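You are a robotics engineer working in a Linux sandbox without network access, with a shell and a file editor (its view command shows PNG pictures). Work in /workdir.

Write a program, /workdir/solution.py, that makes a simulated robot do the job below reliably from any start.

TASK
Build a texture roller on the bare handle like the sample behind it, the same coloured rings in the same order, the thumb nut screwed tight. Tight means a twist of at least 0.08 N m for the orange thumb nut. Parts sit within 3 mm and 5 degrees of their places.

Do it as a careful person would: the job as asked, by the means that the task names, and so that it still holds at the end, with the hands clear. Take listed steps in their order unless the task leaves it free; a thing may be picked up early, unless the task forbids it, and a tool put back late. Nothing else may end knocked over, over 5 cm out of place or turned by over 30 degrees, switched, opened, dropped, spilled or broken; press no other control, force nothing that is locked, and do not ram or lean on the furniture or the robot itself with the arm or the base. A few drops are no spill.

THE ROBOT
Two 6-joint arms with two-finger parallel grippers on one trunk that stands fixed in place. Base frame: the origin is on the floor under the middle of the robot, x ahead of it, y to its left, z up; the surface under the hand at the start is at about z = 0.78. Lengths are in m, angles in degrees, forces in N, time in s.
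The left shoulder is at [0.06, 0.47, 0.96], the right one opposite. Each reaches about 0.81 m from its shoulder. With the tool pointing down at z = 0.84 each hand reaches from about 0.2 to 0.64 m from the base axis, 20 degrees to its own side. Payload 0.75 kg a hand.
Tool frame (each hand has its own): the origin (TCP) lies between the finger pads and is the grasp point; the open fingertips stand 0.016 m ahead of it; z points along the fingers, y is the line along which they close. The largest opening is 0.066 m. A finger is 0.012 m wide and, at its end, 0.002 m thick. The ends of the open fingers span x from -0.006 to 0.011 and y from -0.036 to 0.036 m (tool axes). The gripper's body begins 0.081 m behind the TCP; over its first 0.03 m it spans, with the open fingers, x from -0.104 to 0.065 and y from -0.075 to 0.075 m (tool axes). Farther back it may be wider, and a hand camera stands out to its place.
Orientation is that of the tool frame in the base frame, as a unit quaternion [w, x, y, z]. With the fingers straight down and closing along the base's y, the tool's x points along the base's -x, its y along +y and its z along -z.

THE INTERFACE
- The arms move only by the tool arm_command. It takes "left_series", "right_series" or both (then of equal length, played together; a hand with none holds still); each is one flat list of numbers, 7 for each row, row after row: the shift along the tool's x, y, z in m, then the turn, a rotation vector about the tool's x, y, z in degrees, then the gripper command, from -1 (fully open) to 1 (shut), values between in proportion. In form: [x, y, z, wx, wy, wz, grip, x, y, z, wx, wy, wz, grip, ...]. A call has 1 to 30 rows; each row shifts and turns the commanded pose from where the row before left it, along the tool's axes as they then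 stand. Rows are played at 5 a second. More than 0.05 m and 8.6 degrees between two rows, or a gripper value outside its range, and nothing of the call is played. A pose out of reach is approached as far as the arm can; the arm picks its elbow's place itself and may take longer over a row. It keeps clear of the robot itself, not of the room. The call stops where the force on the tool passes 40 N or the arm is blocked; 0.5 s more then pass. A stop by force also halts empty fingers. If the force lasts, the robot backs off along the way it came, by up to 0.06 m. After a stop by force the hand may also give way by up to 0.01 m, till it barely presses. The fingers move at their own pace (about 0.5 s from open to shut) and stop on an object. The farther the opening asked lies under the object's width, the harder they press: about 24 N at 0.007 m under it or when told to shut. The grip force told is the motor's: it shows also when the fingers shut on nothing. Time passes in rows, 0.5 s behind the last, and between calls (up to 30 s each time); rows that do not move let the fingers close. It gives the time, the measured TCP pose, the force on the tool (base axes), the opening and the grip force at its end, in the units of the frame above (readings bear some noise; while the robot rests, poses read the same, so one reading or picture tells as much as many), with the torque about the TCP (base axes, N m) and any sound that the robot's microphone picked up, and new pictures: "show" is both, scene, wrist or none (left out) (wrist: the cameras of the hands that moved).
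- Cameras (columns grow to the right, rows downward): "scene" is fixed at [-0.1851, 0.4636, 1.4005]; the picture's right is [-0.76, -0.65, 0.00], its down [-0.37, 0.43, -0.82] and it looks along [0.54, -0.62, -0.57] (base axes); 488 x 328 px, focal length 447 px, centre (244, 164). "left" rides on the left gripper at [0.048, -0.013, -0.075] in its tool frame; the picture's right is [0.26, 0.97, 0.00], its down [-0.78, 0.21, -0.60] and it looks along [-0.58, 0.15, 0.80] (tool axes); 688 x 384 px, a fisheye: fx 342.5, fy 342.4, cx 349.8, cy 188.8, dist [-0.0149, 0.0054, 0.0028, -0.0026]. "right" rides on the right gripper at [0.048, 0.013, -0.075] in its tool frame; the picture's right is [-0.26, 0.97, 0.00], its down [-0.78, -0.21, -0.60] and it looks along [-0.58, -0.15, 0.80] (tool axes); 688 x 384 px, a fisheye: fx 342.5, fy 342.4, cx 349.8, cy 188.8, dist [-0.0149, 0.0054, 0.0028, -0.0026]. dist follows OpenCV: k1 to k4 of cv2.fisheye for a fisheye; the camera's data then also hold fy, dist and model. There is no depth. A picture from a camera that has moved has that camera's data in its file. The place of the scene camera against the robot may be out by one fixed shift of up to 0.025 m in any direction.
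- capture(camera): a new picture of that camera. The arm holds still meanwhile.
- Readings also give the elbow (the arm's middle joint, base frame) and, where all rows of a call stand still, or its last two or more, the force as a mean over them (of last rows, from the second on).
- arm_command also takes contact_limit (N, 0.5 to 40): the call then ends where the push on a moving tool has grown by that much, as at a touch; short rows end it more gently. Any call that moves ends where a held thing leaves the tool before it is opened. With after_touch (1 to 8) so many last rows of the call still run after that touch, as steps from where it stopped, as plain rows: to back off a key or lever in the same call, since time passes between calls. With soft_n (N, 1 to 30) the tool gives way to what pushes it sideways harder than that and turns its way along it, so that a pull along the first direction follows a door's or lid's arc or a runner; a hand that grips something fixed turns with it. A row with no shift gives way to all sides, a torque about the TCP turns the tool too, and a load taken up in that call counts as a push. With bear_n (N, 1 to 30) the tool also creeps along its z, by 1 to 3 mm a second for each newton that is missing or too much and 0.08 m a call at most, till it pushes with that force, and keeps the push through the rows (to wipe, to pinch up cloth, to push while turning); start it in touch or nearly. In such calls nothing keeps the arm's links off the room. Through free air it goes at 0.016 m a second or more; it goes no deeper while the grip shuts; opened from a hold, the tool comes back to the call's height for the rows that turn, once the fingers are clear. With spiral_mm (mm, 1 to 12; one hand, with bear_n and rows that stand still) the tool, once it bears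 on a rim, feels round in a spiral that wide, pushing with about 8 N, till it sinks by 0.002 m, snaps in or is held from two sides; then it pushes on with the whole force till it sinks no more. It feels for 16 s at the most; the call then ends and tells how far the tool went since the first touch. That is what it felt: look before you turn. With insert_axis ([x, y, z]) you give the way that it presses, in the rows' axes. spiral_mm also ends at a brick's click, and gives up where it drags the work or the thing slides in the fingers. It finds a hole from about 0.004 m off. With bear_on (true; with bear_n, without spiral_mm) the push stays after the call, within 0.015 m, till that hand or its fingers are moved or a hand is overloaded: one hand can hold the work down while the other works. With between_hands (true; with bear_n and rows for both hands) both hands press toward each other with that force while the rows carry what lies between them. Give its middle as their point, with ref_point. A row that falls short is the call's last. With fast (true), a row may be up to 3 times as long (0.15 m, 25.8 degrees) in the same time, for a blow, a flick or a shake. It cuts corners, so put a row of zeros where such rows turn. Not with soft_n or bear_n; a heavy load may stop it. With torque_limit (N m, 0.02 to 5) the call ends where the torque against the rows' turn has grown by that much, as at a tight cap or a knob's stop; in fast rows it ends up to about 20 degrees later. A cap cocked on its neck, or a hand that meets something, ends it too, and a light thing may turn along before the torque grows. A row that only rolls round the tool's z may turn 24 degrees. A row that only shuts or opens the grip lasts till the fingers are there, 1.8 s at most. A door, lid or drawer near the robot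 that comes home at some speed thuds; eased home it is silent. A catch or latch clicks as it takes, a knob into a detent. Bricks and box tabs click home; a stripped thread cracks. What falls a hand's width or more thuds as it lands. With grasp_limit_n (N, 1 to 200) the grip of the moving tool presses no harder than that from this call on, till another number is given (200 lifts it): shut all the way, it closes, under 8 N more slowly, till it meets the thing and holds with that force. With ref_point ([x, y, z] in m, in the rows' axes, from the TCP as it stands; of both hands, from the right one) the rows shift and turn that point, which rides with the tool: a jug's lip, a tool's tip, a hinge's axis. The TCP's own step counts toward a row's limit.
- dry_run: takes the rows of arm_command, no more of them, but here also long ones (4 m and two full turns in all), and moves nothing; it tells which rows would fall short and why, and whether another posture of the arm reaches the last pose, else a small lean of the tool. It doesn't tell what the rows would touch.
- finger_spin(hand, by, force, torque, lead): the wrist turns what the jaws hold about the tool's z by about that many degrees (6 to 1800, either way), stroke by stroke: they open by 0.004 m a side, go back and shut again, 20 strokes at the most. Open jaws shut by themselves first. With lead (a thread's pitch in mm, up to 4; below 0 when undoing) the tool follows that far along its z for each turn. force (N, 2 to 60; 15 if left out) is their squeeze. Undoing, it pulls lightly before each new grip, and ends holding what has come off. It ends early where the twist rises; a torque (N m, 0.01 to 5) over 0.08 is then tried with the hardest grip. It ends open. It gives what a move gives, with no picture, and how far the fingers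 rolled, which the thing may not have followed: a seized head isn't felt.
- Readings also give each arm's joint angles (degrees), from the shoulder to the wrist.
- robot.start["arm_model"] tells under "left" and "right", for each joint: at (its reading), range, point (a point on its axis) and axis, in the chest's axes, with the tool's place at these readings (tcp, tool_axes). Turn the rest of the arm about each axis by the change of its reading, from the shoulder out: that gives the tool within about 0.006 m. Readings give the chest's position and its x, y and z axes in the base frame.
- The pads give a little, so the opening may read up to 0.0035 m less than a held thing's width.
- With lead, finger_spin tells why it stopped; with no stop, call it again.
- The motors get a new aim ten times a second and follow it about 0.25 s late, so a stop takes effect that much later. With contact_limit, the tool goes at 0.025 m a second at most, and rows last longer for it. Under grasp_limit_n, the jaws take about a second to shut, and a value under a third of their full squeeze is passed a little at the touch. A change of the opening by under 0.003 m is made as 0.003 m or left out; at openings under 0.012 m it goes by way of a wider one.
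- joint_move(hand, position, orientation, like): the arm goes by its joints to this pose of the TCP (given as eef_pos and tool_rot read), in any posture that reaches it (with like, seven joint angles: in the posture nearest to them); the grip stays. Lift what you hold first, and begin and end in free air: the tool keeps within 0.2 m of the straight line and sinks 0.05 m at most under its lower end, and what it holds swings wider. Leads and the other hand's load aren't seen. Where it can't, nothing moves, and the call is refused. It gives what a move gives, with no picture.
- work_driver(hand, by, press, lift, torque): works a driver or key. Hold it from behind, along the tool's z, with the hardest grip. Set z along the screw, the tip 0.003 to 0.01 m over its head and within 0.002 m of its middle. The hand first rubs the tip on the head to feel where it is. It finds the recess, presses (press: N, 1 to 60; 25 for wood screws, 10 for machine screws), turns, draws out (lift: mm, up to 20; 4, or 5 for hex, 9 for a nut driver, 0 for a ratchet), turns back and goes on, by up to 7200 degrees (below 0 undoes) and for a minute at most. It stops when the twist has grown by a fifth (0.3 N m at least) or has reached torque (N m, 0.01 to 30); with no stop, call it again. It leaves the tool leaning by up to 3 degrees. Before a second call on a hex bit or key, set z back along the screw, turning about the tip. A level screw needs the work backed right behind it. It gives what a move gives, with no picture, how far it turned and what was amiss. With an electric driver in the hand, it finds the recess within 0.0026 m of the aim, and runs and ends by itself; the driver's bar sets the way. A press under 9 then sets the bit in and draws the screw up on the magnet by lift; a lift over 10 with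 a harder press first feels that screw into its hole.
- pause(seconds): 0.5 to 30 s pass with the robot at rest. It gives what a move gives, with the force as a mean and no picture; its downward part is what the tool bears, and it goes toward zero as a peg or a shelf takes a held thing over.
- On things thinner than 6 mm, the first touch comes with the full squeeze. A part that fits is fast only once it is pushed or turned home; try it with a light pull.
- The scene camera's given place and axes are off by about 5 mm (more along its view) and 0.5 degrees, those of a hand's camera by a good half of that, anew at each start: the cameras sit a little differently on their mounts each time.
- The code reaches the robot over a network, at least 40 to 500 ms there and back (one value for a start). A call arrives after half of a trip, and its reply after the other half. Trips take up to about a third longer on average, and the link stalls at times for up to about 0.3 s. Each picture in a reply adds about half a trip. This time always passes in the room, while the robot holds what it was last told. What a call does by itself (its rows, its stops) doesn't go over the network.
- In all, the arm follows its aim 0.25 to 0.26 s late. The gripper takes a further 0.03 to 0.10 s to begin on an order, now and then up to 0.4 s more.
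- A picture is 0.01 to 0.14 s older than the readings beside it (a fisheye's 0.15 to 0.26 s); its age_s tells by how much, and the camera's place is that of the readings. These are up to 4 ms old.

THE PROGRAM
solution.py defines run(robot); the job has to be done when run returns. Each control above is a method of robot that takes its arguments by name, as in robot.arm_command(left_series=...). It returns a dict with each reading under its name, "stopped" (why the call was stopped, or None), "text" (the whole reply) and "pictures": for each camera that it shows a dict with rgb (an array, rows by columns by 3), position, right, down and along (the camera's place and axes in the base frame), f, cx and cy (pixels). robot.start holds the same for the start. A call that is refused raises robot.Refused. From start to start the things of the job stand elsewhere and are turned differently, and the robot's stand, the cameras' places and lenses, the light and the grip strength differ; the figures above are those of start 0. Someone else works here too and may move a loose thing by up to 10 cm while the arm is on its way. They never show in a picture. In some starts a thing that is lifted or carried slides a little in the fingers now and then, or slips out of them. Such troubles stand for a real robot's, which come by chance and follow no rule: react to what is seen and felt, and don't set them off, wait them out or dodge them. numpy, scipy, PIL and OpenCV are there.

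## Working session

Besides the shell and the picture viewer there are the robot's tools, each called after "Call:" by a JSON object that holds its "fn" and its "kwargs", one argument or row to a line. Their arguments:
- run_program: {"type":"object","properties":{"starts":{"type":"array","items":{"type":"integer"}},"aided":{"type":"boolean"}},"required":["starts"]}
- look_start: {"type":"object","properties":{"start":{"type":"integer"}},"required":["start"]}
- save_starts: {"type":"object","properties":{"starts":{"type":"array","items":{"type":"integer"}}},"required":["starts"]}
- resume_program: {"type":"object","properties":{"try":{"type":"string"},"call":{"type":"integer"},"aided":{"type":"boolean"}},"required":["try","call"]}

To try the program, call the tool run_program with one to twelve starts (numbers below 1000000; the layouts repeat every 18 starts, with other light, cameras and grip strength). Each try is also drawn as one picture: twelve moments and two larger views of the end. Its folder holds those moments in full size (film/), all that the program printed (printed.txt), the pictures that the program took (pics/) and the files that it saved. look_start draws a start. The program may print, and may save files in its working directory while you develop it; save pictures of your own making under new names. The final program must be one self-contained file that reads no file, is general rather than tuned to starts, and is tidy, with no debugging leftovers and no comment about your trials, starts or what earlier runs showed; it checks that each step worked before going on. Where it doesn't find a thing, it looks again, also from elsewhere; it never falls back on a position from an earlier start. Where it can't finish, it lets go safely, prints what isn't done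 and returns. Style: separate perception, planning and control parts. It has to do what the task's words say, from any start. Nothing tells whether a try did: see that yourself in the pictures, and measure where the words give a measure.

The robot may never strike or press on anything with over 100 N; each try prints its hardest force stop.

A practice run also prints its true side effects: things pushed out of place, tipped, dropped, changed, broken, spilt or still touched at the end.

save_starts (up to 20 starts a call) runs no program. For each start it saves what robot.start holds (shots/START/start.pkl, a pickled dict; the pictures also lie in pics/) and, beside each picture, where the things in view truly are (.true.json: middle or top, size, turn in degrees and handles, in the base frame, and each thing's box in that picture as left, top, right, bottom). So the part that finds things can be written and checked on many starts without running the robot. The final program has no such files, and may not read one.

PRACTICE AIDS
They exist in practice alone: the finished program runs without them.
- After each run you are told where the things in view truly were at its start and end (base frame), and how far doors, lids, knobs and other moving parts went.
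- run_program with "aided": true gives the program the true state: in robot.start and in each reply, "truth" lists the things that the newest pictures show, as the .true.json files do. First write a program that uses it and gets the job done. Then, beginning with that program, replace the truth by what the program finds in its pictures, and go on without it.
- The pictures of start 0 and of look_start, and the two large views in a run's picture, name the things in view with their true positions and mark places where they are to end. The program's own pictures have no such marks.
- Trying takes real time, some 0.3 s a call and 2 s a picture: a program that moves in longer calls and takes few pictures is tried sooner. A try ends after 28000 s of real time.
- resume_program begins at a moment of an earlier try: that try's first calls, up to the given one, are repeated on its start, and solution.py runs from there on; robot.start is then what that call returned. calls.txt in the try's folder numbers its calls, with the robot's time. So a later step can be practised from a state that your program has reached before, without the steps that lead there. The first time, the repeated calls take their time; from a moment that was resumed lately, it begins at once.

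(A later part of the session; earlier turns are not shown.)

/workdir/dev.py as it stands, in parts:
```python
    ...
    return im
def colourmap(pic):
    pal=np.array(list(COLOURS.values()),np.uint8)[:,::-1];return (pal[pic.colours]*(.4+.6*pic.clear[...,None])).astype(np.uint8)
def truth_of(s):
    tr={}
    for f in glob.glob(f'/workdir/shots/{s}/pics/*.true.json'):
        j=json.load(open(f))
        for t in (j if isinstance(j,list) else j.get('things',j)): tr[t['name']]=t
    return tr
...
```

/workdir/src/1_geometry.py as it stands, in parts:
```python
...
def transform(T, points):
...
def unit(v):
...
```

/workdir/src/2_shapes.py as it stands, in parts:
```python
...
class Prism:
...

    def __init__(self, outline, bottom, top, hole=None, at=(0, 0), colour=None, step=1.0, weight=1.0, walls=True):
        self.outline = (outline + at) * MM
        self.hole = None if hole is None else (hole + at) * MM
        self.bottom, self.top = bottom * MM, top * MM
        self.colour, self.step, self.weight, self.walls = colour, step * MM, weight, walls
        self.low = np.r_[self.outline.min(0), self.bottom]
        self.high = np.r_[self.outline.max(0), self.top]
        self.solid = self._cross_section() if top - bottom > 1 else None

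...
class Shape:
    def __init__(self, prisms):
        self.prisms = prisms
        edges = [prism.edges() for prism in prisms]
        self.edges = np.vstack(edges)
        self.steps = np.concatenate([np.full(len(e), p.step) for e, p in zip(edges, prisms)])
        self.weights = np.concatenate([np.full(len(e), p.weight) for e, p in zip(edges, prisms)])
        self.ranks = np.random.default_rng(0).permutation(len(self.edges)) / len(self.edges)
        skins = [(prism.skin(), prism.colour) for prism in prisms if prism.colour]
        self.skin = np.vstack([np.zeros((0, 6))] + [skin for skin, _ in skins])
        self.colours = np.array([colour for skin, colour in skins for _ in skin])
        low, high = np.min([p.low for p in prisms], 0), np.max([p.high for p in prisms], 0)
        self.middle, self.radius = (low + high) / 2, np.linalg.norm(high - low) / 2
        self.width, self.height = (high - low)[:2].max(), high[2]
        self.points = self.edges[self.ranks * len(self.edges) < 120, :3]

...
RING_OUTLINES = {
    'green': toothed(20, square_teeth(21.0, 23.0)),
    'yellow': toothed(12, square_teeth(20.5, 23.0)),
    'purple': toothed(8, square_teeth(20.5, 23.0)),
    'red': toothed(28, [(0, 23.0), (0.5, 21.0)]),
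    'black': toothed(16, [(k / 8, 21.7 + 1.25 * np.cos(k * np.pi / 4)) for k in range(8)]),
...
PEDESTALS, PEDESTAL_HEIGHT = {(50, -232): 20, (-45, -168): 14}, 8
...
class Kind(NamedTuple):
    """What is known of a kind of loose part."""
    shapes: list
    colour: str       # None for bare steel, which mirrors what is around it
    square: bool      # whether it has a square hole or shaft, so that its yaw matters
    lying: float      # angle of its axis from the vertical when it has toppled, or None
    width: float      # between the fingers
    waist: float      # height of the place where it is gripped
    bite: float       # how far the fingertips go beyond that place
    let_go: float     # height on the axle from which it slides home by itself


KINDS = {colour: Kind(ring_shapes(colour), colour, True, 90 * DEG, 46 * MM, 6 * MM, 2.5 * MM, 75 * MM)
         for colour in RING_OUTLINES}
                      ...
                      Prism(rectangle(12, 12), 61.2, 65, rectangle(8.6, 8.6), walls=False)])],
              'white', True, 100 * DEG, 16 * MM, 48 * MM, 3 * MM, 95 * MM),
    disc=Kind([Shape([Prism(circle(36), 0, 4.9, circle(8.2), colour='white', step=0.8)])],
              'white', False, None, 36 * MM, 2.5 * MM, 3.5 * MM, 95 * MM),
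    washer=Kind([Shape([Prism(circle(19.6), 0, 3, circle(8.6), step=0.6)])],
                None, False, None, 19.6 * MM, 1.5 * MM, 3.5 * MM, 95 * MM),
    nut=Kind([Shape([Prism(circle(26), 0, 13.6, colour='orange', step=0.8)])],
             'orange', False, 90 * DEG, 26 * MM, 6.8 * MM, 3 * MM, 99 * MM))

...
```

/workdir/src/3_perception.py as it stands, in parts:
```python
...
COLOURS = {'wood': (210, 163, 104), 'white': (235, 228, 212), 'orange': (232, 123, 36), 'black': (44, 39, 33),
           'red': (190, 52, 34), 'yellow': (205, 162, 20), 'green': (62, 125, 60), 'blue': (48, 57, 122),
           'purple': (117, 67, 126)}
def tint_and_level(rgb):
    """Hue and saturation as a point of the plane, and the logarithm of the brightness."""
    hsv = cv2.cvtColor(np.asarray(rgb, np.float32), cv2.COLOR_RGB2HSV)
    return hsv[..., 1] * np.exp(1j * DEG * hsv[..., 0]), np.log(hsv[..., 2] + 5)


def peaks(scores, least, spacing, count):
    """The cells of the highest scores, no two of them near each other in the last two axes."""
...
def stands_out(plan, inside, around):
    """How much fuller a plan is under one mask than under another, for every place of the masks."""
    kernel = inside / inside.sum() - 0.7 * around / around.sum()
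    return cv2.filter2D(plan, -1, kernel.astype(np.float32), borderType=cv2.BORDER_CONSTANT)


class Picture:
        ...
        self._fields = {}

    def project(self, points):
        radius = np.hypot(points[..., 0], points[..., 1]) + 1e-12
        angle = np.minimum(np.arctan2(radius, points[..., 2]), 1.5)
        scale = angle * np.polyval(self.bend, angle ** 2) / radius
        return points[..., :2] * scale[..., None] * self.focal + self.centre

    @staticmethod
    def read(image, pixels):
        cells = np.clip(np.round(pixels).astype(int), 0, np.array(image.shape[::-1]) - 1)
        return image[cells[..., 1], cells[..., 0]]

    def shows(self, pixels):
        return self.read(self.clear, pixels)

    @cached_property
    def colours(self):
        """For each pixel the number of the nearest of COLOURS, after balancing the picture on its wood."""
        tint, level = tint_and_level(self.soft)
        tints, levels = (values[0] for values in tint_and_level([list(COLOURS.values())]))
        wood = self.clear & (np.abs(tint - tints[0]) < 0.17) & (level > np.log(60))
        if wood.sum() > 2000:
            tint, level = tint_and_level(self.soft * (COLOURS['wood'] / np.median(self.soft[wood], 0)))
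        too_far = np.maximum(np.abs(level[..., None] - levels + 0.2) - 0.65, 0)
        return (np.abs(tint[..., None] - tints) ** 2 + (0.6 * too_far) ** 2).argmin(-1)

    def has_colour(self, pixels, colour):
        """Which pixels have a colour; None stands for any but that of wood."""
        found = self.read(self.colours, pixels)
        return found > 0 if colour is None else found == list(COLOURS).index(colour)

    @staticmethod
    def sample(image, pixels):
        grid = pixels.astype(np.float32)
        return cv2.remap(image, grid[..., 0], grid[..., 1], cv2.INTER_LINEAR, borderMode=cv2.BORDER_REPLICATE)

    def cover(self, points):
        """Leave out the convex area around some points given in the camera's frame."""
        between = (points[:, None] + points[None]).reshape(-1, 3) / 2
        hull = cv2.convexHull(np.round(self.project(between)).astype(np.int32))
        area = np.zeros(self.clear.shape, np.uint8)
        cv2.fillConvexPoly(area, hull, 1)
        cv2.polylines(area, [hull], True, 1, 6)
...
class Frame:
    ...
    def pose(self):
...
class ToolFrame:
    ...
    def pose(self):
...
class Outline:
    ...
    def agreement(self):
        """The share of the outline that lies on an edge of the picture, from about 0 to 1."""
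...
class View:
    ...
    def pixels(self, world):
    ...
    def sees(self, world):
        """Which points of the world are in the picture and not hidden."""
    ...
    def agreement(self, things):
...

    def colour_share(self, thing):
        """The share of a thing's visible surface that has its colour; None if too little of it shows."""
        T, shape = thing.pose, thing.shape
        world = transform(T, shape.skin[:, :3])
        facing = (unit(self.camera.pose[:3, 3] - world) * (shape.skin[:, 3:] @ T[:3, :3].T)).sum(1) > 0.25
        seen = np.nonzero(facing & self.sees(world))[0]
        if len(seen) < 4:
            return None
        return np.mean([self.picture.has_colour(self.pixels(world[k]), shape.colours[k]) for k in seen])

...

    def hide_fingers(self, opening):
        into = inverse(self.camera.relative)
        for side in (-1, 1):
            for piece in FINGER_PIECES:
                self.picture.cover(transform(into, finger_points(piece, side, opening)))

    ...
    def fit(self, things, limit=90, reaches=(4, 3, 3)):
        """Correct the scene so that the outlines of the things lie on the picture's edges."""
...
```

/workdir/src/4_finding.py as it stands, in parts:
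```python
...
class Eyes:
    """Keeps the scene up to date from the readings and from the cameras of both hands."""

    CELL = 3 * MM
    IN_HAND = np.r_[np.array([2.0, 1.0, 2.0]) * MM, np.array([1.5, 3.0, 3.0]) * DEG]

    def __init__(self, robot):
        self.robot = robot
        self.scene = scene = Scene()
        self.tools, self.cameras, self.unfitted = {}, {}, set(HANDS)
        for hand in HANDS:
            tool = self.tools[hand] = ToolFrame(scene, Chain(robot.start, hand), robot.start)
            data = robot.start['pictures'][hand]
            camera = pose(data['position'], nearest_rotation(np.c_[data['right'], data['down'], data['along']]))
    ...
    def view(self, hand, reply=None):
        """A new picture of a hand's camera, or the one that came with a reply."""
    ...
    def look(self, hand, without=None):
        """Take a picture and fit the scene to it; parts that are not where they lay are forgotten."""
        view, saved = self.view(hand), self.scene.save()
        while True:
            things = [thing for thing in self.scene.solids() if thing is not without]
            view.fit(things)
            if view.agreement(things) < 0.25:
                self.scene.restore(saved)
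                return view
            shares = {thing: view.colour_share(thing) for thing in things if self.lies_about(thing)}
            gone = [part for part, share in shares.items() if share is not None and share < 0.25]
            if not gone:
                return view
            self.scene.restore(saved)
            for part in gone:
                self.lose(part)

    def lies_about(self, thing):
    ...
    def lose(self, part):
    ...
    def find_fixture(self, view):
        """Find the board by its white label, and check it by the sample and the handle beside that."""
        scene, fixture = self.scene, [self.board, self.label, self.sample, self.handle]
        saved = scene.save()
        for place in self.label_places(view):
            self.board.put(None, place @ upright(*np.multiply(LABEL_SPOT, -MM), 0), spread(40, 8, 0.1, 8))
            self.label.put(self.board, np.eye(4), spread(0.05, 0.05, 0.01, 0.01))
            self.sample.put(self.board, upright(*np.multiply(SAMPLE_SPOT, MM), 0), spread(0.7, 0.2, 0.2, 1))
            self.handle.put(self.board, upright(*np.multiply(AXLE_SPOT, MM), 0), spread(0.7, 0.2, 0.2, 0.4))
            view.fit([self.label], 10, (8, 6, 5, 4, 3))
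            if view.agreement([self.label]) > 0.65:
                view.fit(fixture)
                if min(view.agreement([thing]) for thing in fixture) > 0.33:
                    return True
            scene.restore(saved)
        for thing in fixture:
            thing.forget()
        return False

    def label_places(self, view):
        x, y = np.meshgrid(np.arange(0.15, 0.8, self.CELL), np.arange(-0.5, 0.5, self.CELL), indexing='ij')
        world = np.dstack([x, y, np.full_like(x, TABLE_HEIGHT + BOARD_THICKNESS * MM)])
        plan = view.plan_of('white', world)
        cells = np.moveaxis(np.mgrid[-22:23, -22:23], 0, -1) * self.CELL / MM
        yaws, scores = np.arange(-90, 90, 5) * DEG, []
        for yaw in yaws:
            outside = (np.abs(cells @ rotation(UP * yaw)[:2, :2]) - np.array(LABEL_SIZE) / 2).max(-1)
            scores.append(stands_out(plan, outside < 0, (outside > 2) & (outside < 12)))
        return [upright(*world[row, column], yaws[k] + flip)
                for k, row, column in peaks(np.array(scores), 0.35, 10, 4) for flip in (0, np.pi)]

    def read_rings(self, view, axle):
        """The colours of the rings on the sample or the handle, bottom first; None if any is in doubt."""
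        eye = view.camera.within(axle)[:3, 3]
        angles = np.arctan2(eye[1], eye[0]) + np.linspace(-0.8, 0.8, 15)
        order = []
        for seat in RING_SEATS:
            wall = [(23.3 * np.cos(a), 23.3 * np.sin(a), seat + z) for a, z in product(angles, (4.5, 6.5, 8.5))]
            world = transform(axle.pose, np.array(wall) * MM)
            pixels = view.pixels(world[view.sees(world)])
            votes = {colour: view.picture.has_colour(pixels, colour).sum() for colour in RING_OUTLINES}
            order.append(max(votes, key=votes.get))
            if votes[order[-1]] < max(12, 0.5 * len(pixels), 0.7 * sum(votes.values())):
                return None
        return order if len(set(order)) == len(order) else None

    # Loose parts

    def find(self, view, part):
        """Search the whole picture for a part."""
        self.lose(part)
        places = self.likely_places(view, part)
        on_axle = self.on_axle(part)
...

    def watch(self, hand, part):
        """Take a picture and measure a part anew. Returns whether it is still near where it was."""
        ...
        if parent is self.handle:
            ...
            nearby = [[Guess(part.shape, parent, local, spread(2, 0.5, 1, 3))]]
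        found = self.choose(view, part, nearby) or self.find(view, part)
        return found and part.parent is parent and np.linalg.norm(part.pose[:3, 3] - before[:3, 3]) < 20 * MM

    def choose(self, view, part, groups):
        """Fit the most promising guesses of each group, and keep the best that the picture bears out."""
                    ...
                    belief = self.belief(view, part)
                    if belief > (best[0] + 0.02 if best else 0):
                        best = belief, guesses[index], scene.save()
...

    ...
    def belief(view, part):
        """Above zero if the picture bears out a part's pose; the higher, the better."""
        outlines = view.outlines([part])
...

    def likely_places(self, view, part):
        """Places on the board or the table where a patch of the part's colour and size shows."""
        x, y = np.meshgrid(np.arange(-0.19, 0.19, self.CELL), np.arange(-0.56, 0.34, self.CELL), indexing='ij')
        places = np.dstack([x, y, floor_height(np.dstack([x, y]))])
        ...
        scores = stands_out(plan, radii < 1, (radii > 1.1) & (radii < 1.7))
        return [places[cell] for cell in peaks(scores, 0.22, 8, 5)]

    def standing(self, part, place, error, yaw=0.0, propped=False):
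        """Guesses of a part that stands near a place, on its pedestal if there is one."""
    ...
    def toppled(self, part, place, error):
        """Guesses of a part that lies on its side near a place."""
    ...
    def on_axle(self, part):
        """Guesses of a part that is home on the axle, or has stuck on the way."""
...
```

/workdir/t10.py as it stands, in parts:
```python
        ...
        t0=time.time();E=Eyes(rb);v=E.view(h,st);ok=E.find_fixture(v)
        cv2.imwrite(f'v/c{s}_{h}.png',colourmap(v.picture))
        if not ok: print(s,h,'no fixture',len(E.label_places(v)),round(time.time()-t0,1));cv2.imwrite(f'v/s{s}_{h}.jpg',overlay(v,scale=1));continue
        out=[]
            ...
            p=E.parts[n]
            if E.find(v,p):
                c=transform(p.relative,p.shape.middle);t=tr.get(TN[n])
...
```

View /workdir/v/m.jpg

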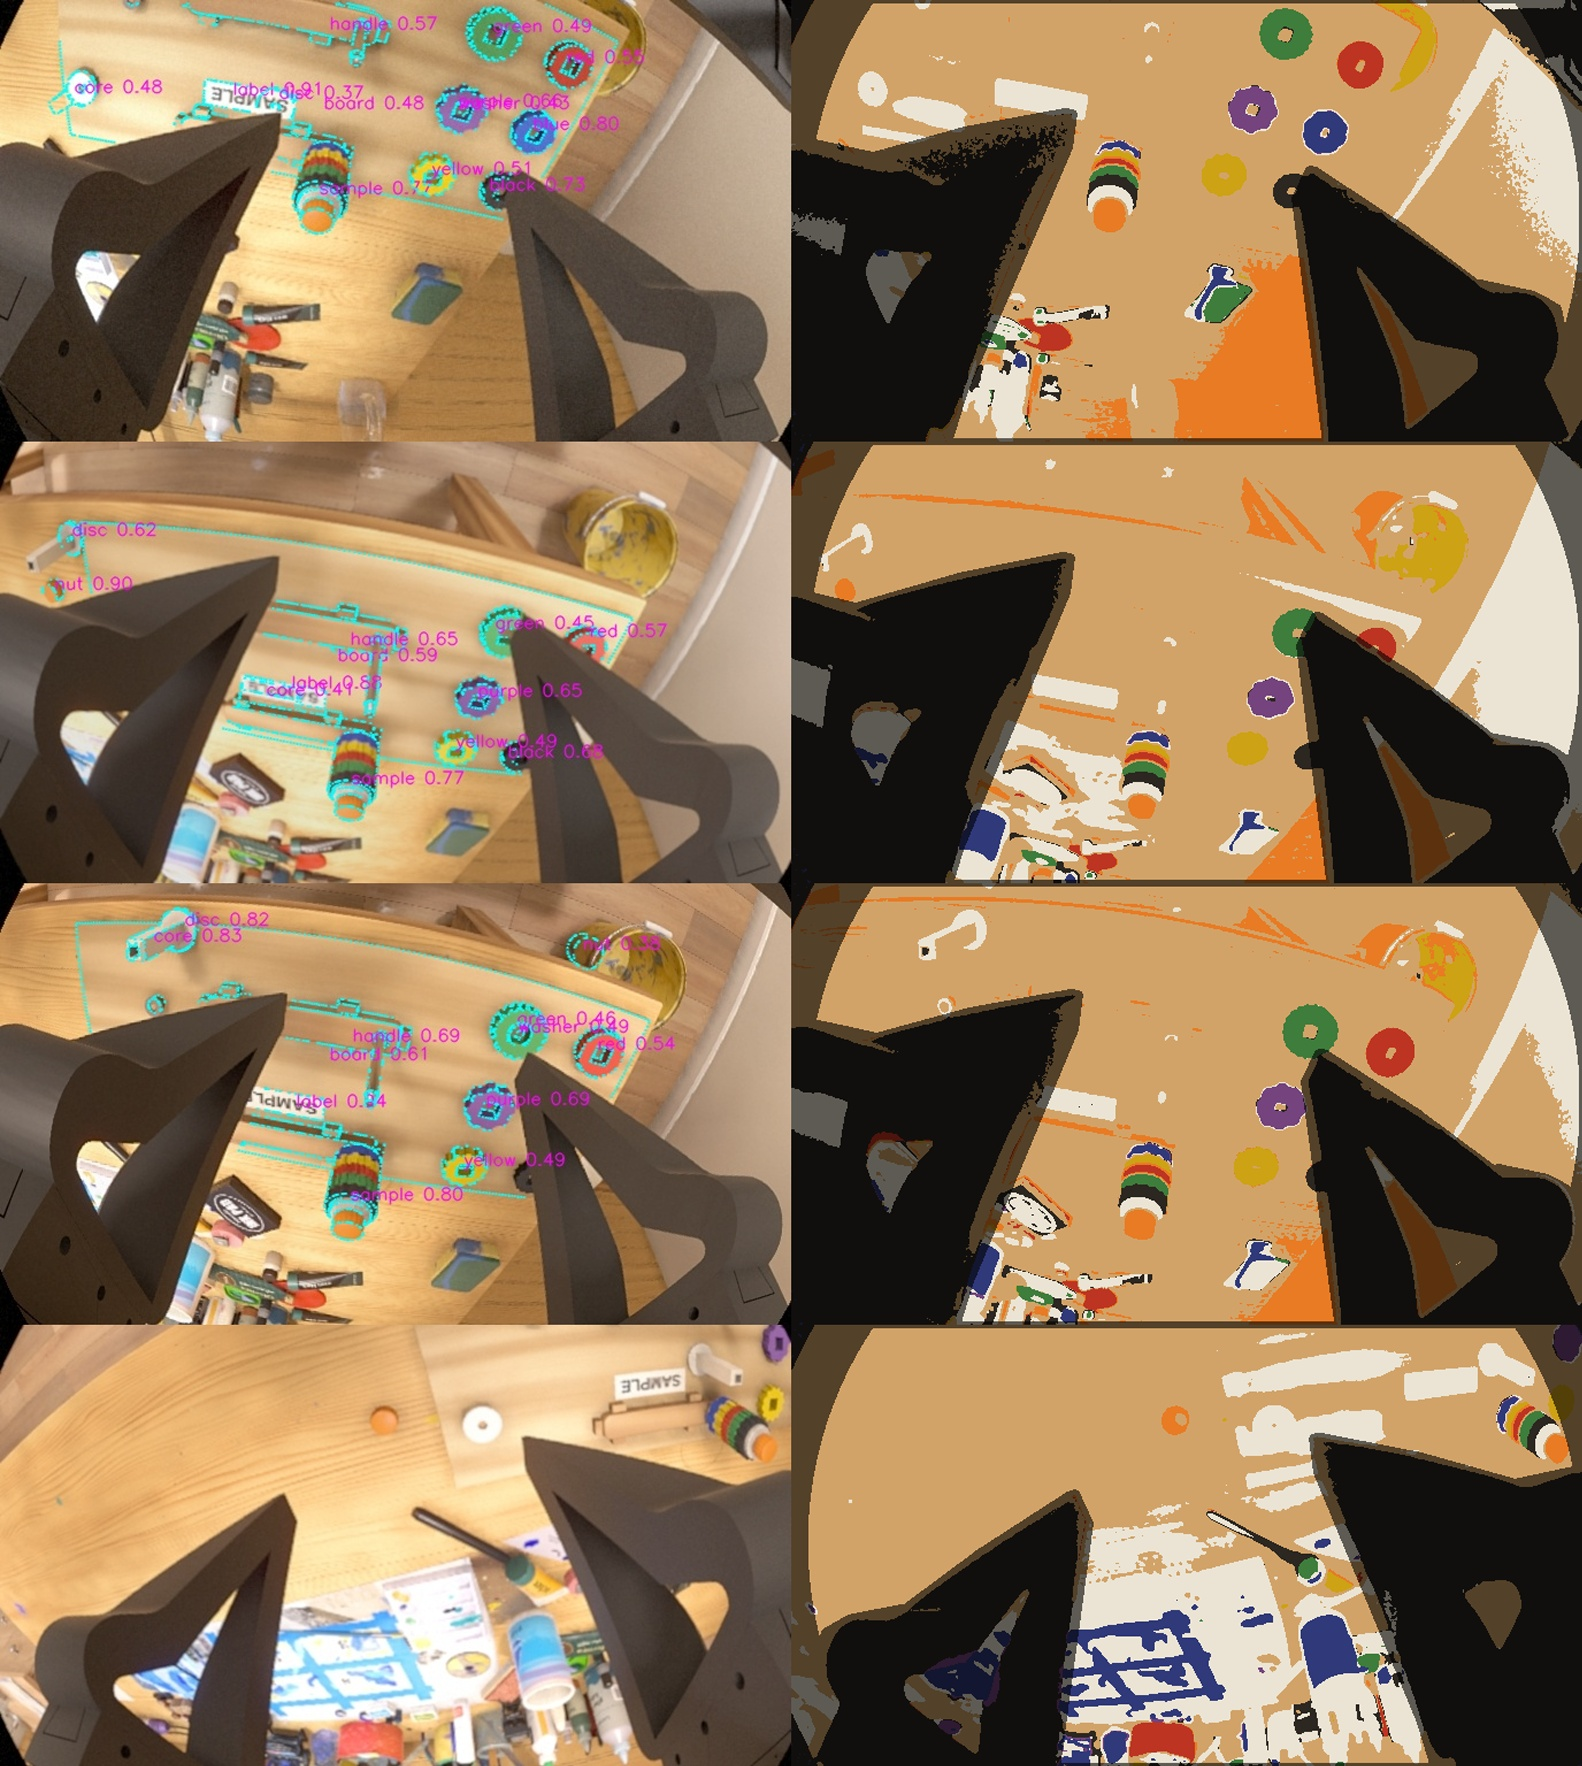

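```bash
cd /workdir; python - <<'EOF'
p='src/3_perception.py';s=open(p).read()
a=s.index('    @cached_property\n    def colours');b=s.index('    @staticmethod\n    def sample')
s=s[:a]+'''    @cached_property
    def balanced(self):
        """The picture with its brightness and colour cast evened out by the wood that it shows."""
        tint, level = tint_and_level(self.soft)
        wood = self.clear & (np.abs(tint - tint_and_level(COLOURS['wood'])[0]) < 0.17) & (level > np.log(60))
        return self.soft * (COLOURS['wood'] / np.median(self.soft[wood], 0)) if wood.sum() > 2000 else self.soft

    def likeness(self, pixels, colour):
        """From 0 to 1, and over a half where no other of COLOURS is nearer. None stands for all but wood."""
        if colour is None:
            return 1 - self.likeness(pixels, 'wood')
        tint, level = tint_and_level(self.read(self.balanced, pixels))
        tints, levels = tint_and_level(list(COLOURS.values()))
        too_far = np.maximum(np.abs(level[..., None] - levels + 0.2) - 0.65, 0)
        distances = np.hypot(np.abs(tint[..., None] - tints), 0.6 * too_far) + 1e-3
        index = list(COLOURS).index(colour)
        other = np.delete(distances, index, -1).min(-1)
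        return other / (other + distances[..., index])

'''+s[b:]
s=s.replace('''    hsv = cv2.cvtColor(np.asarray(rgb, np.float32), cv2.COLOR_RGB2HSV)
''','''    rgb = np.asarray(rgb, np.float32)
    hsv = cv2.cvtColor(rgb.reshape(1, -1, 3), cv2.COLOR_RGB2HSV).reshape(rgb.shape)
''')
s=s.replace("np.array(image.shape[::-1]) - 1)\n        return image[","np.array(image.shape[1::-1]) - 1)\n        return image[")
s=s.replace("inside / inside.sum() - 0.7 * around / around.sum()","inside / inside.sum() - around / around.sum()")
a=s.index('    def colour_share(self');b=s.index('    def hide_fingers')
s=s[:a]+'''    def colour_likeness(self, thing):
        """How much a thing's visible surface looks like its colour; None if too little of it shows."""
        T, skin = thing.pose, thing.shape.skin
        world = transform(T, skin[:, :3])
        facing = (unit(self.camera.pose[:3, 3] - world) * (skin[:, 3:] @ T[:3, :3].T)).sum(1) > 0.25
        world = world[facing & self.sees(world)]
        return self.picture.likeness(self.pixels(world), thing.kind.colour).mean() if len(world) > 3 else None

    def plan_of(self, colour, world):
        """The likeness to a colour over a grid of points of the world; it is low where they don't show."""
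        plan = self.picture.likeness(self.pixels(world), colour).astype(np.float32)
        high = plan > 0.3
        plan[high] = np.where(self.sees(world[high]), plan[high], 0.2)
        return plan

'''+s[b:]
open(p,'w').write(s)

p='src/2_shapes.py';s=open(p).read()
s=s.replace("at=(0, 0), colour=None, step=1.0","at=(0, 0), step=1.0").replace("self.colour, self.step, self.weight, self.walls = colour, step * MM, weight, walls","self.step, self.weight, self.walls = step * MM, weight, walls")
s=s.replace('''        skins = [(prism.skin(), prism.colour) for prism in prisms if prism.colour]
        self.skin = np.vstack([np.zeros((0, 6))] + [skin for skin, _ in skins])
        self.colours = np.array([colour for skin, colour in skins for _ in skin])
''','''        self.skin = np.vstack([prism.skin() for prism in prisms if prism.walls])
''')
import re
s=re.sub(r", colour=('\w+'|colour)","",s)
s=s.replace('''    square: bool ''','''    crispness: float  # the share of its outline that usually shows as an edge
    square: bool ''')
s=s.replace("colour, True, 90 * DEG","colour, 0.5, True, 90 * DEG").replace("'white', True,","'white', 0.75, True,").replace("'white', False,","'white', 0.85, False,").replace("None, False, None","None, 0.8, False, None").replace("'orange', False","'orange', 0.8, False")
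open(p,'w').write(s)

p='src/4_finding.py';s=open(p).read()
s=s.replace('''            shares = {thing: view.colour_share(thing) for thing in things if self.lies_about(thing)}
            gone = [part for part, share in shares.items() if share is not None and share < 0.25]
''','''            looks = {thing: view.colour_likeness(thing) for thing in things if self.lies_about(thing)}
            gone = [part for part, likeness in looks.items() if likeness is not None and likeness < 0.27]
''')
s=s.replace("if min(view.agreement([thing]) for thing in fixture) > 0.33:","if view.agreement([self.sample]) > 0.55 and view.agreement([self.board, self.handle]) > 0.35:")
s=s.replace("peaks(np.array(scores), 0.35, 10, 4)","peaks(np.array(scores), 0.2, 10, 4)")
s=s.replace('''            pixels = view.pixels(world[view.sees(world)])
            votes = {colour: view.picture.has_colour(pixels, colour).sum() for colour in RING_OUTLINES}
            order.append(max(votes, key=votes.get))
            if votes[order[-1]] < max(12, 0.5 * len(pixels), 0.7 * sum(votes.values())):
''','''            pixels = view.pixels(world[view.sees(world)])
            if len(pixels) < 20:
                return None
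            votes = {colour: (view.picture.likeness(pixels, colour) > 0.5).mean() for colour in RING_OUTLINES}
            order.append(max(votes, key=votes.get))
            if votes[order[-1]] < max(0.5, 0.7 * sum(votes.values())):
''')
a=s.index('    def find(self, view, part):');b=s.index('    def watch(self')
s=s[:a]+'''    def take_stock(self, view):
        """Look for the parts whose places are unknown; disc and washer only on the pedestals."""
        pedestals = [np.array(spot) * MM for spot in PEDESTALS]
        for name in (*RING_OUTLINES, 'nut', 'disc', 'washer', 'core'):
            part = self.parts[name]
            if not part.known:
                places = pedestals if name in ('disc', 'washer') else self.likely_places(view, part)
                self.choose(view, part, [self.standing(part, place, 4) for place in places], self.SURE)

    def find(self, view, part):
        """Search the whole picture for a part."""
        self.lose(part)
        places = self.likely_places(view, part)
        return (self.choose(view, part, self.on_axle(part) + [self.standing(part, at, 4) for at in places], self.SURE)
                or self.choose(view, part, [self.toppled(part, at, 8) for at in places], self.SURE)
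                or self.choose(view, part, [self.standing(part, at, 4, propped=True) for at in places], self.SURE))

'''+s[b:]
s=s.replace("self.choose(view, part, nearby) or","self.choose(view, part, nearby, self.LIKELY) or")
s=s.replace("def choose(self, view, part, groups):","def choose(self, view, part, groups, least):")
s=s.replace("if belief > (best[0] + 0.02 if best else 0):","if belief > (best[0] + 0.03 if best else least) and not self.overlaps(part):")
s=s.replace("    CELL = 3 * MM\n","    CELL = 3 * MM\n    LIKELY, SURE = 0.45, 0.62\n")
a=s.index('        """Above zero if the picture bears');b=s.index('    def likely_places')
s=s[:a]+'''        """How well the picture bears out a part's pose: near 1 for a good fit."""
        outlines = view.outlines([part])
        if not outlines:
            return 0.0
        edges = (outlines[0].agreement() - 0.6 / np.sqrt(outlines[0].weights.sum())) / part.kind.crispness
        likeness = view.colour_likeness(part)
        return edges - (0.15 if likeness is None else 3 * max(0.0, 0.42 - likeness))

    def overlaps(self, part):
        """Whether a part would lie where another one does."""
        middle = transform(part.pose, part.shape.middle)[:2]
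        return self.lies_about(part) and any(
            np.linalg.norm(transform(other.pose, other.shape.middle)[:2] - middle) < 0.45 * other.shape.width
            for other in self.parts.values() if other is not part and self.lies_about(other))

'''+s[b:]
s=s.replace("np.arange(-0.19, 0.19, self.CELL), np.arange(-0.56, 0.34, self.CELL)","np.arange(-0.17, 0.2, self.CELL), np.arange(-0.56, 0.32, self.CELL)").replace("peaks(scores, 0.22, 8, 5)","peaks(scores, 0.15, 8, 6)")
open(p,'w').write(s)

p='dev.py';s=open(p).read()
a=s.index('def colourmap');b=s.index('def truth_of')
s=s[:a]+'''def colourmap(pic):
    px=np.dstack(np.meshgrid(np.arange(688),np.arange(384)));L=np.dstack([pic.likeness(px,c) for c in COLOURS])
    pal=np.array(list(COLOURS.values()),np.uint8)[:,::-1];return (pal[L.argmax(-1)]*(.4+.6*pic.clear[...,None])).astype(np.uint8)
'''+s[b:]
open(p,'w').write(s)
p='t10.py';s=open(p).read()
s=s.replace("        cv2.imwrite(f'v/c{s}_{h}.png',colourmap(v.picture))\n","").replace("        out=[]\n","        out=[];E.take_stock(v)\n").replace("if E.find(v,p):","if p.known or n=='core' and E.find(v,p):")
open(p,'w').write(s)
EOF
export OMP_NUM_THREADS=1; time python t10.py | grep -v "no fixture"
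```

```text
0 left [13.13 13.07] blyeregrbl disc 1/0(0.95) green 1/-0(0.88) yellow 1/17(0.91) purple 1/1(1.16) red 1/-0(0.98) black 0/-0(1.28) blue 1/-0(1.48) 4.2
0 right [-19.02  23.06] blyeregrbl nut 4/0(0.92) disc 3/0(0.96) yellow 8/-9(0.87) 2.8
3 left [-5.2  -1.32] -- yellow 1/-13(1.05) purple 1/0(1.32) red 0/1(0.99) black 0/-0(1.19) blue 1/0(1.54) 3.7
3 right [ 0.01 -4.93] blyeregrbl nut 1/0(0.92) disc 1/-0(1.03) yellow 3/-9(0.68) 3.0
4 left [-8.85 -8.88] blyeregrbl core 1/-1(0.98) nut 2/0(0.95) green 1/9(0.78) yellow 0/14(0.75) purple 1/-0(1.17) black 0/-6(1.03) 2.1
6 left [-16.92 -13.18] -- core 1/23(0.64) disc 0/-0(0.94) green 0/-7(0.89) yellow 1/-13(1.00) purple 0/1(1.26) red 0/1(0.96) blue 1/0(1.49) 2.1
9 right [-2.35  2.14] blyeregrbl nut 1/-0(0.90) disc 1/0(1.00) 3.2
10 left [ 9.97 15.4 ] -- core 2/0(0.90) disc 1/-0(0.95) yellow 2/-13(1.01) purple 2/0(1.24) red 2/0(1.09) black 1/0(1.25) blue 2/-0(1.56) 1.9
10 right [ 4.35 -1.41] blyeregrbl core 0/2(1.00) nut 1/-0(0.89) disc 1/-0(0.99) washer 0/-0(1.08) yellow 2/-11(0.99) purple 2/0(0.87) black 3/-3(1.10) 1.7
11 left [10.68 -1.14] blyeregrbl core 0/-0(0.97) nut 1/-0(0.89) green 0/-7(0.78) yellow 1/17(0.93) purple 0/0(1.17) red 0/-0(0.87) black 0/-44(1.03) 2.6
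12 left [7.74 1.81] blyeregrbl nut 0/-0(0.90) green 1/-0(0.77) yellow 0/15(0.76) purple 0/-0(1.16) black 0/-1(1.08) blue 1/-0(1.40) 3.9
13 left [7.78 9.34] blyeregrbl core 0/-1(1.01) washer 0/-0(0.64) green 0/-0(0.93) yellow 0/17(0.87) purple 0/0(1.26) red 0/0(0.97) 2.2
16 left [3.65 3.63] -- nut 1/-0(0.74) disc 1/0(0.96) green 0/0(0.95) yellow 1/17(1.00) purple 1/0(1.25) red 1/0(0.97) blue 1/0(1.51) 3.6
17 right [-1.19 -7.06] blyeregrbl core 1/5(0.91) nut 1/0(0.90) disc 1/-0(0.95) yellow 5/-22(0.83) 1.1
real	0m53.243s
user	0m52.934s
sys	0m0.214s
```

```bash
cd /workdir; ls -la; ls src runs; wc -l src/*.py dev.py
```

```text
total 1396
drwxr-xr-x 10 agent agent   4096 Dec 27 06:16 .
drwxr-xr-x 22 root  root    4096 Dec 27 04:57 ..
drwxr-xr-x  2 agent agent   4096 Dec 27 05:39 __pycache__
-rw-r--r--  1 agent agent    504 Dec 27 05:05 an1.py
-rw-r--r--  1 agent agent    766 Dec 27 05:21 an10.py
-rw-r--r--  1 agent agent    977 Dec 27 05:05 an2.py
-rw-r--r--  1 agent agent   3150 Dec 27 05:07 an3.py
-rw-r--r--  1 agent agent   2599 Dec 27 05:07 an4.py
-rw-r--r--  1 agent agent    669 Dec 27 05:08 an5.py
-rw-r--r--  1 agent agent    540 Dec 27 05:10 an6.py
-rw-r--r--  1 agent agent   1078 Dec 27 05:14 an7.py
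-rw-r--r--  1 agent agent    778 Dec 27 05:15 an8.py
-rw-r--r--  1 agent agent    982 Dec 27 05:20 an9.py
-rw-r--r--  1 agent agent 156234 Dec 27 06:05 cols.pkl
-rw-r--r--  1 agent agent    483 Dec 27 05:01 crop.py
-rw-r--r--  1 agent agent   1395 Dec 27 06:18 dev.py
-rw-r--r--  1 agent agent   2109 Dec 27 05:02 exlib.py
-rw-r--r--  1 agent agent   1059 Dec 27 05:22 fing.py
-rw-r--r--  1 agent agent   2116 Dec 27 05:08 kin.py
-rw-r--r--  1 agent agent    587 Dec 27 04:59 mont.py
drwxr-xr-x  2 agent agent   4096 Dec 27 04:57 pics
-rw-r--r--  1 agent agent   1158 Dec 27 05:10 plot.py
-rw-r--r--  1 agent agent 541294 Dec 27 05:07 poses0.pkl
-rw-r--r--  1 agent agent 541976 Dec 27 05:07 poses1.pkl
-rw-r--r--  1 agent agent   8958 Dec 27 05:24 poses2.pkl
-rw-r--r--  1 agent agent   6411 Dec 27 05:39 rig.py
drwxr-xr-x 12 agent agent   4096 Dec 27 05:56 runs
drwxr-xr-x 20 agent agent   4096 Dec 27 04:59 shots
-rw-r--r--  1 agent agent   2196 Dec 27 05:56 solution.py
drwxr-xr-x  2 agent agent   4096 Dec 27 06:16 src
drwxr-xr-x  2 agent agent   4096 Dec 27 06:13 src_old
drwxr-xr-x  3 agent agent   4096 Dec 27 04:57 start0
-rw-r--r--  1 agent agent   1231 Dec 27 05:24 t1.py
-rw-r--r--  1 agent agent   1122 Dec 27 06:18 t10.py
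-rw-r--r--  1 agent agent   2021 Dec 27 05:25 t2.py
-rw-r--r--  1 agent agent   2301 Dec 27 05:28 t3.py
-rw-r--r--  1 agent agent    851 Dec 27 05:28 t4.py
-rw-r--r--  1 agent agent   1833 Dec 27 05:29 t5.py
-rw-r--r--  1 agent agent    716 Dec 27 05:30 t6.py
-rw-r--r--  1 agent agent    798 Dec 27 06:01 t7.py
-rw-r--r--  1 agent agent   2115 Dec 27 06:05 t8.py
-rw-r--r--  1 agent agent    659 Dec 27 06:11 t9.py
drwxr-xr-x  2 agent agent   4096 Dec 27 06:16 v
-rw-r--r--  1 agent agent   2738 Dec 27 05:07 vis0.py
runs:
002_start0
003_start0
004_start1
005_start1
006_start0
007_start0
008_start0
009_start0
010_start0
011_start0

src:
1_geometry.py
2_shapes.py
3_perception.py
4_finding.py
  170 src/1_geometry.py
  253 src/2_shapes.py
  474 src/3_perception.py
  267 src/4_finding.py
   21 dev.py
 1185 total
```

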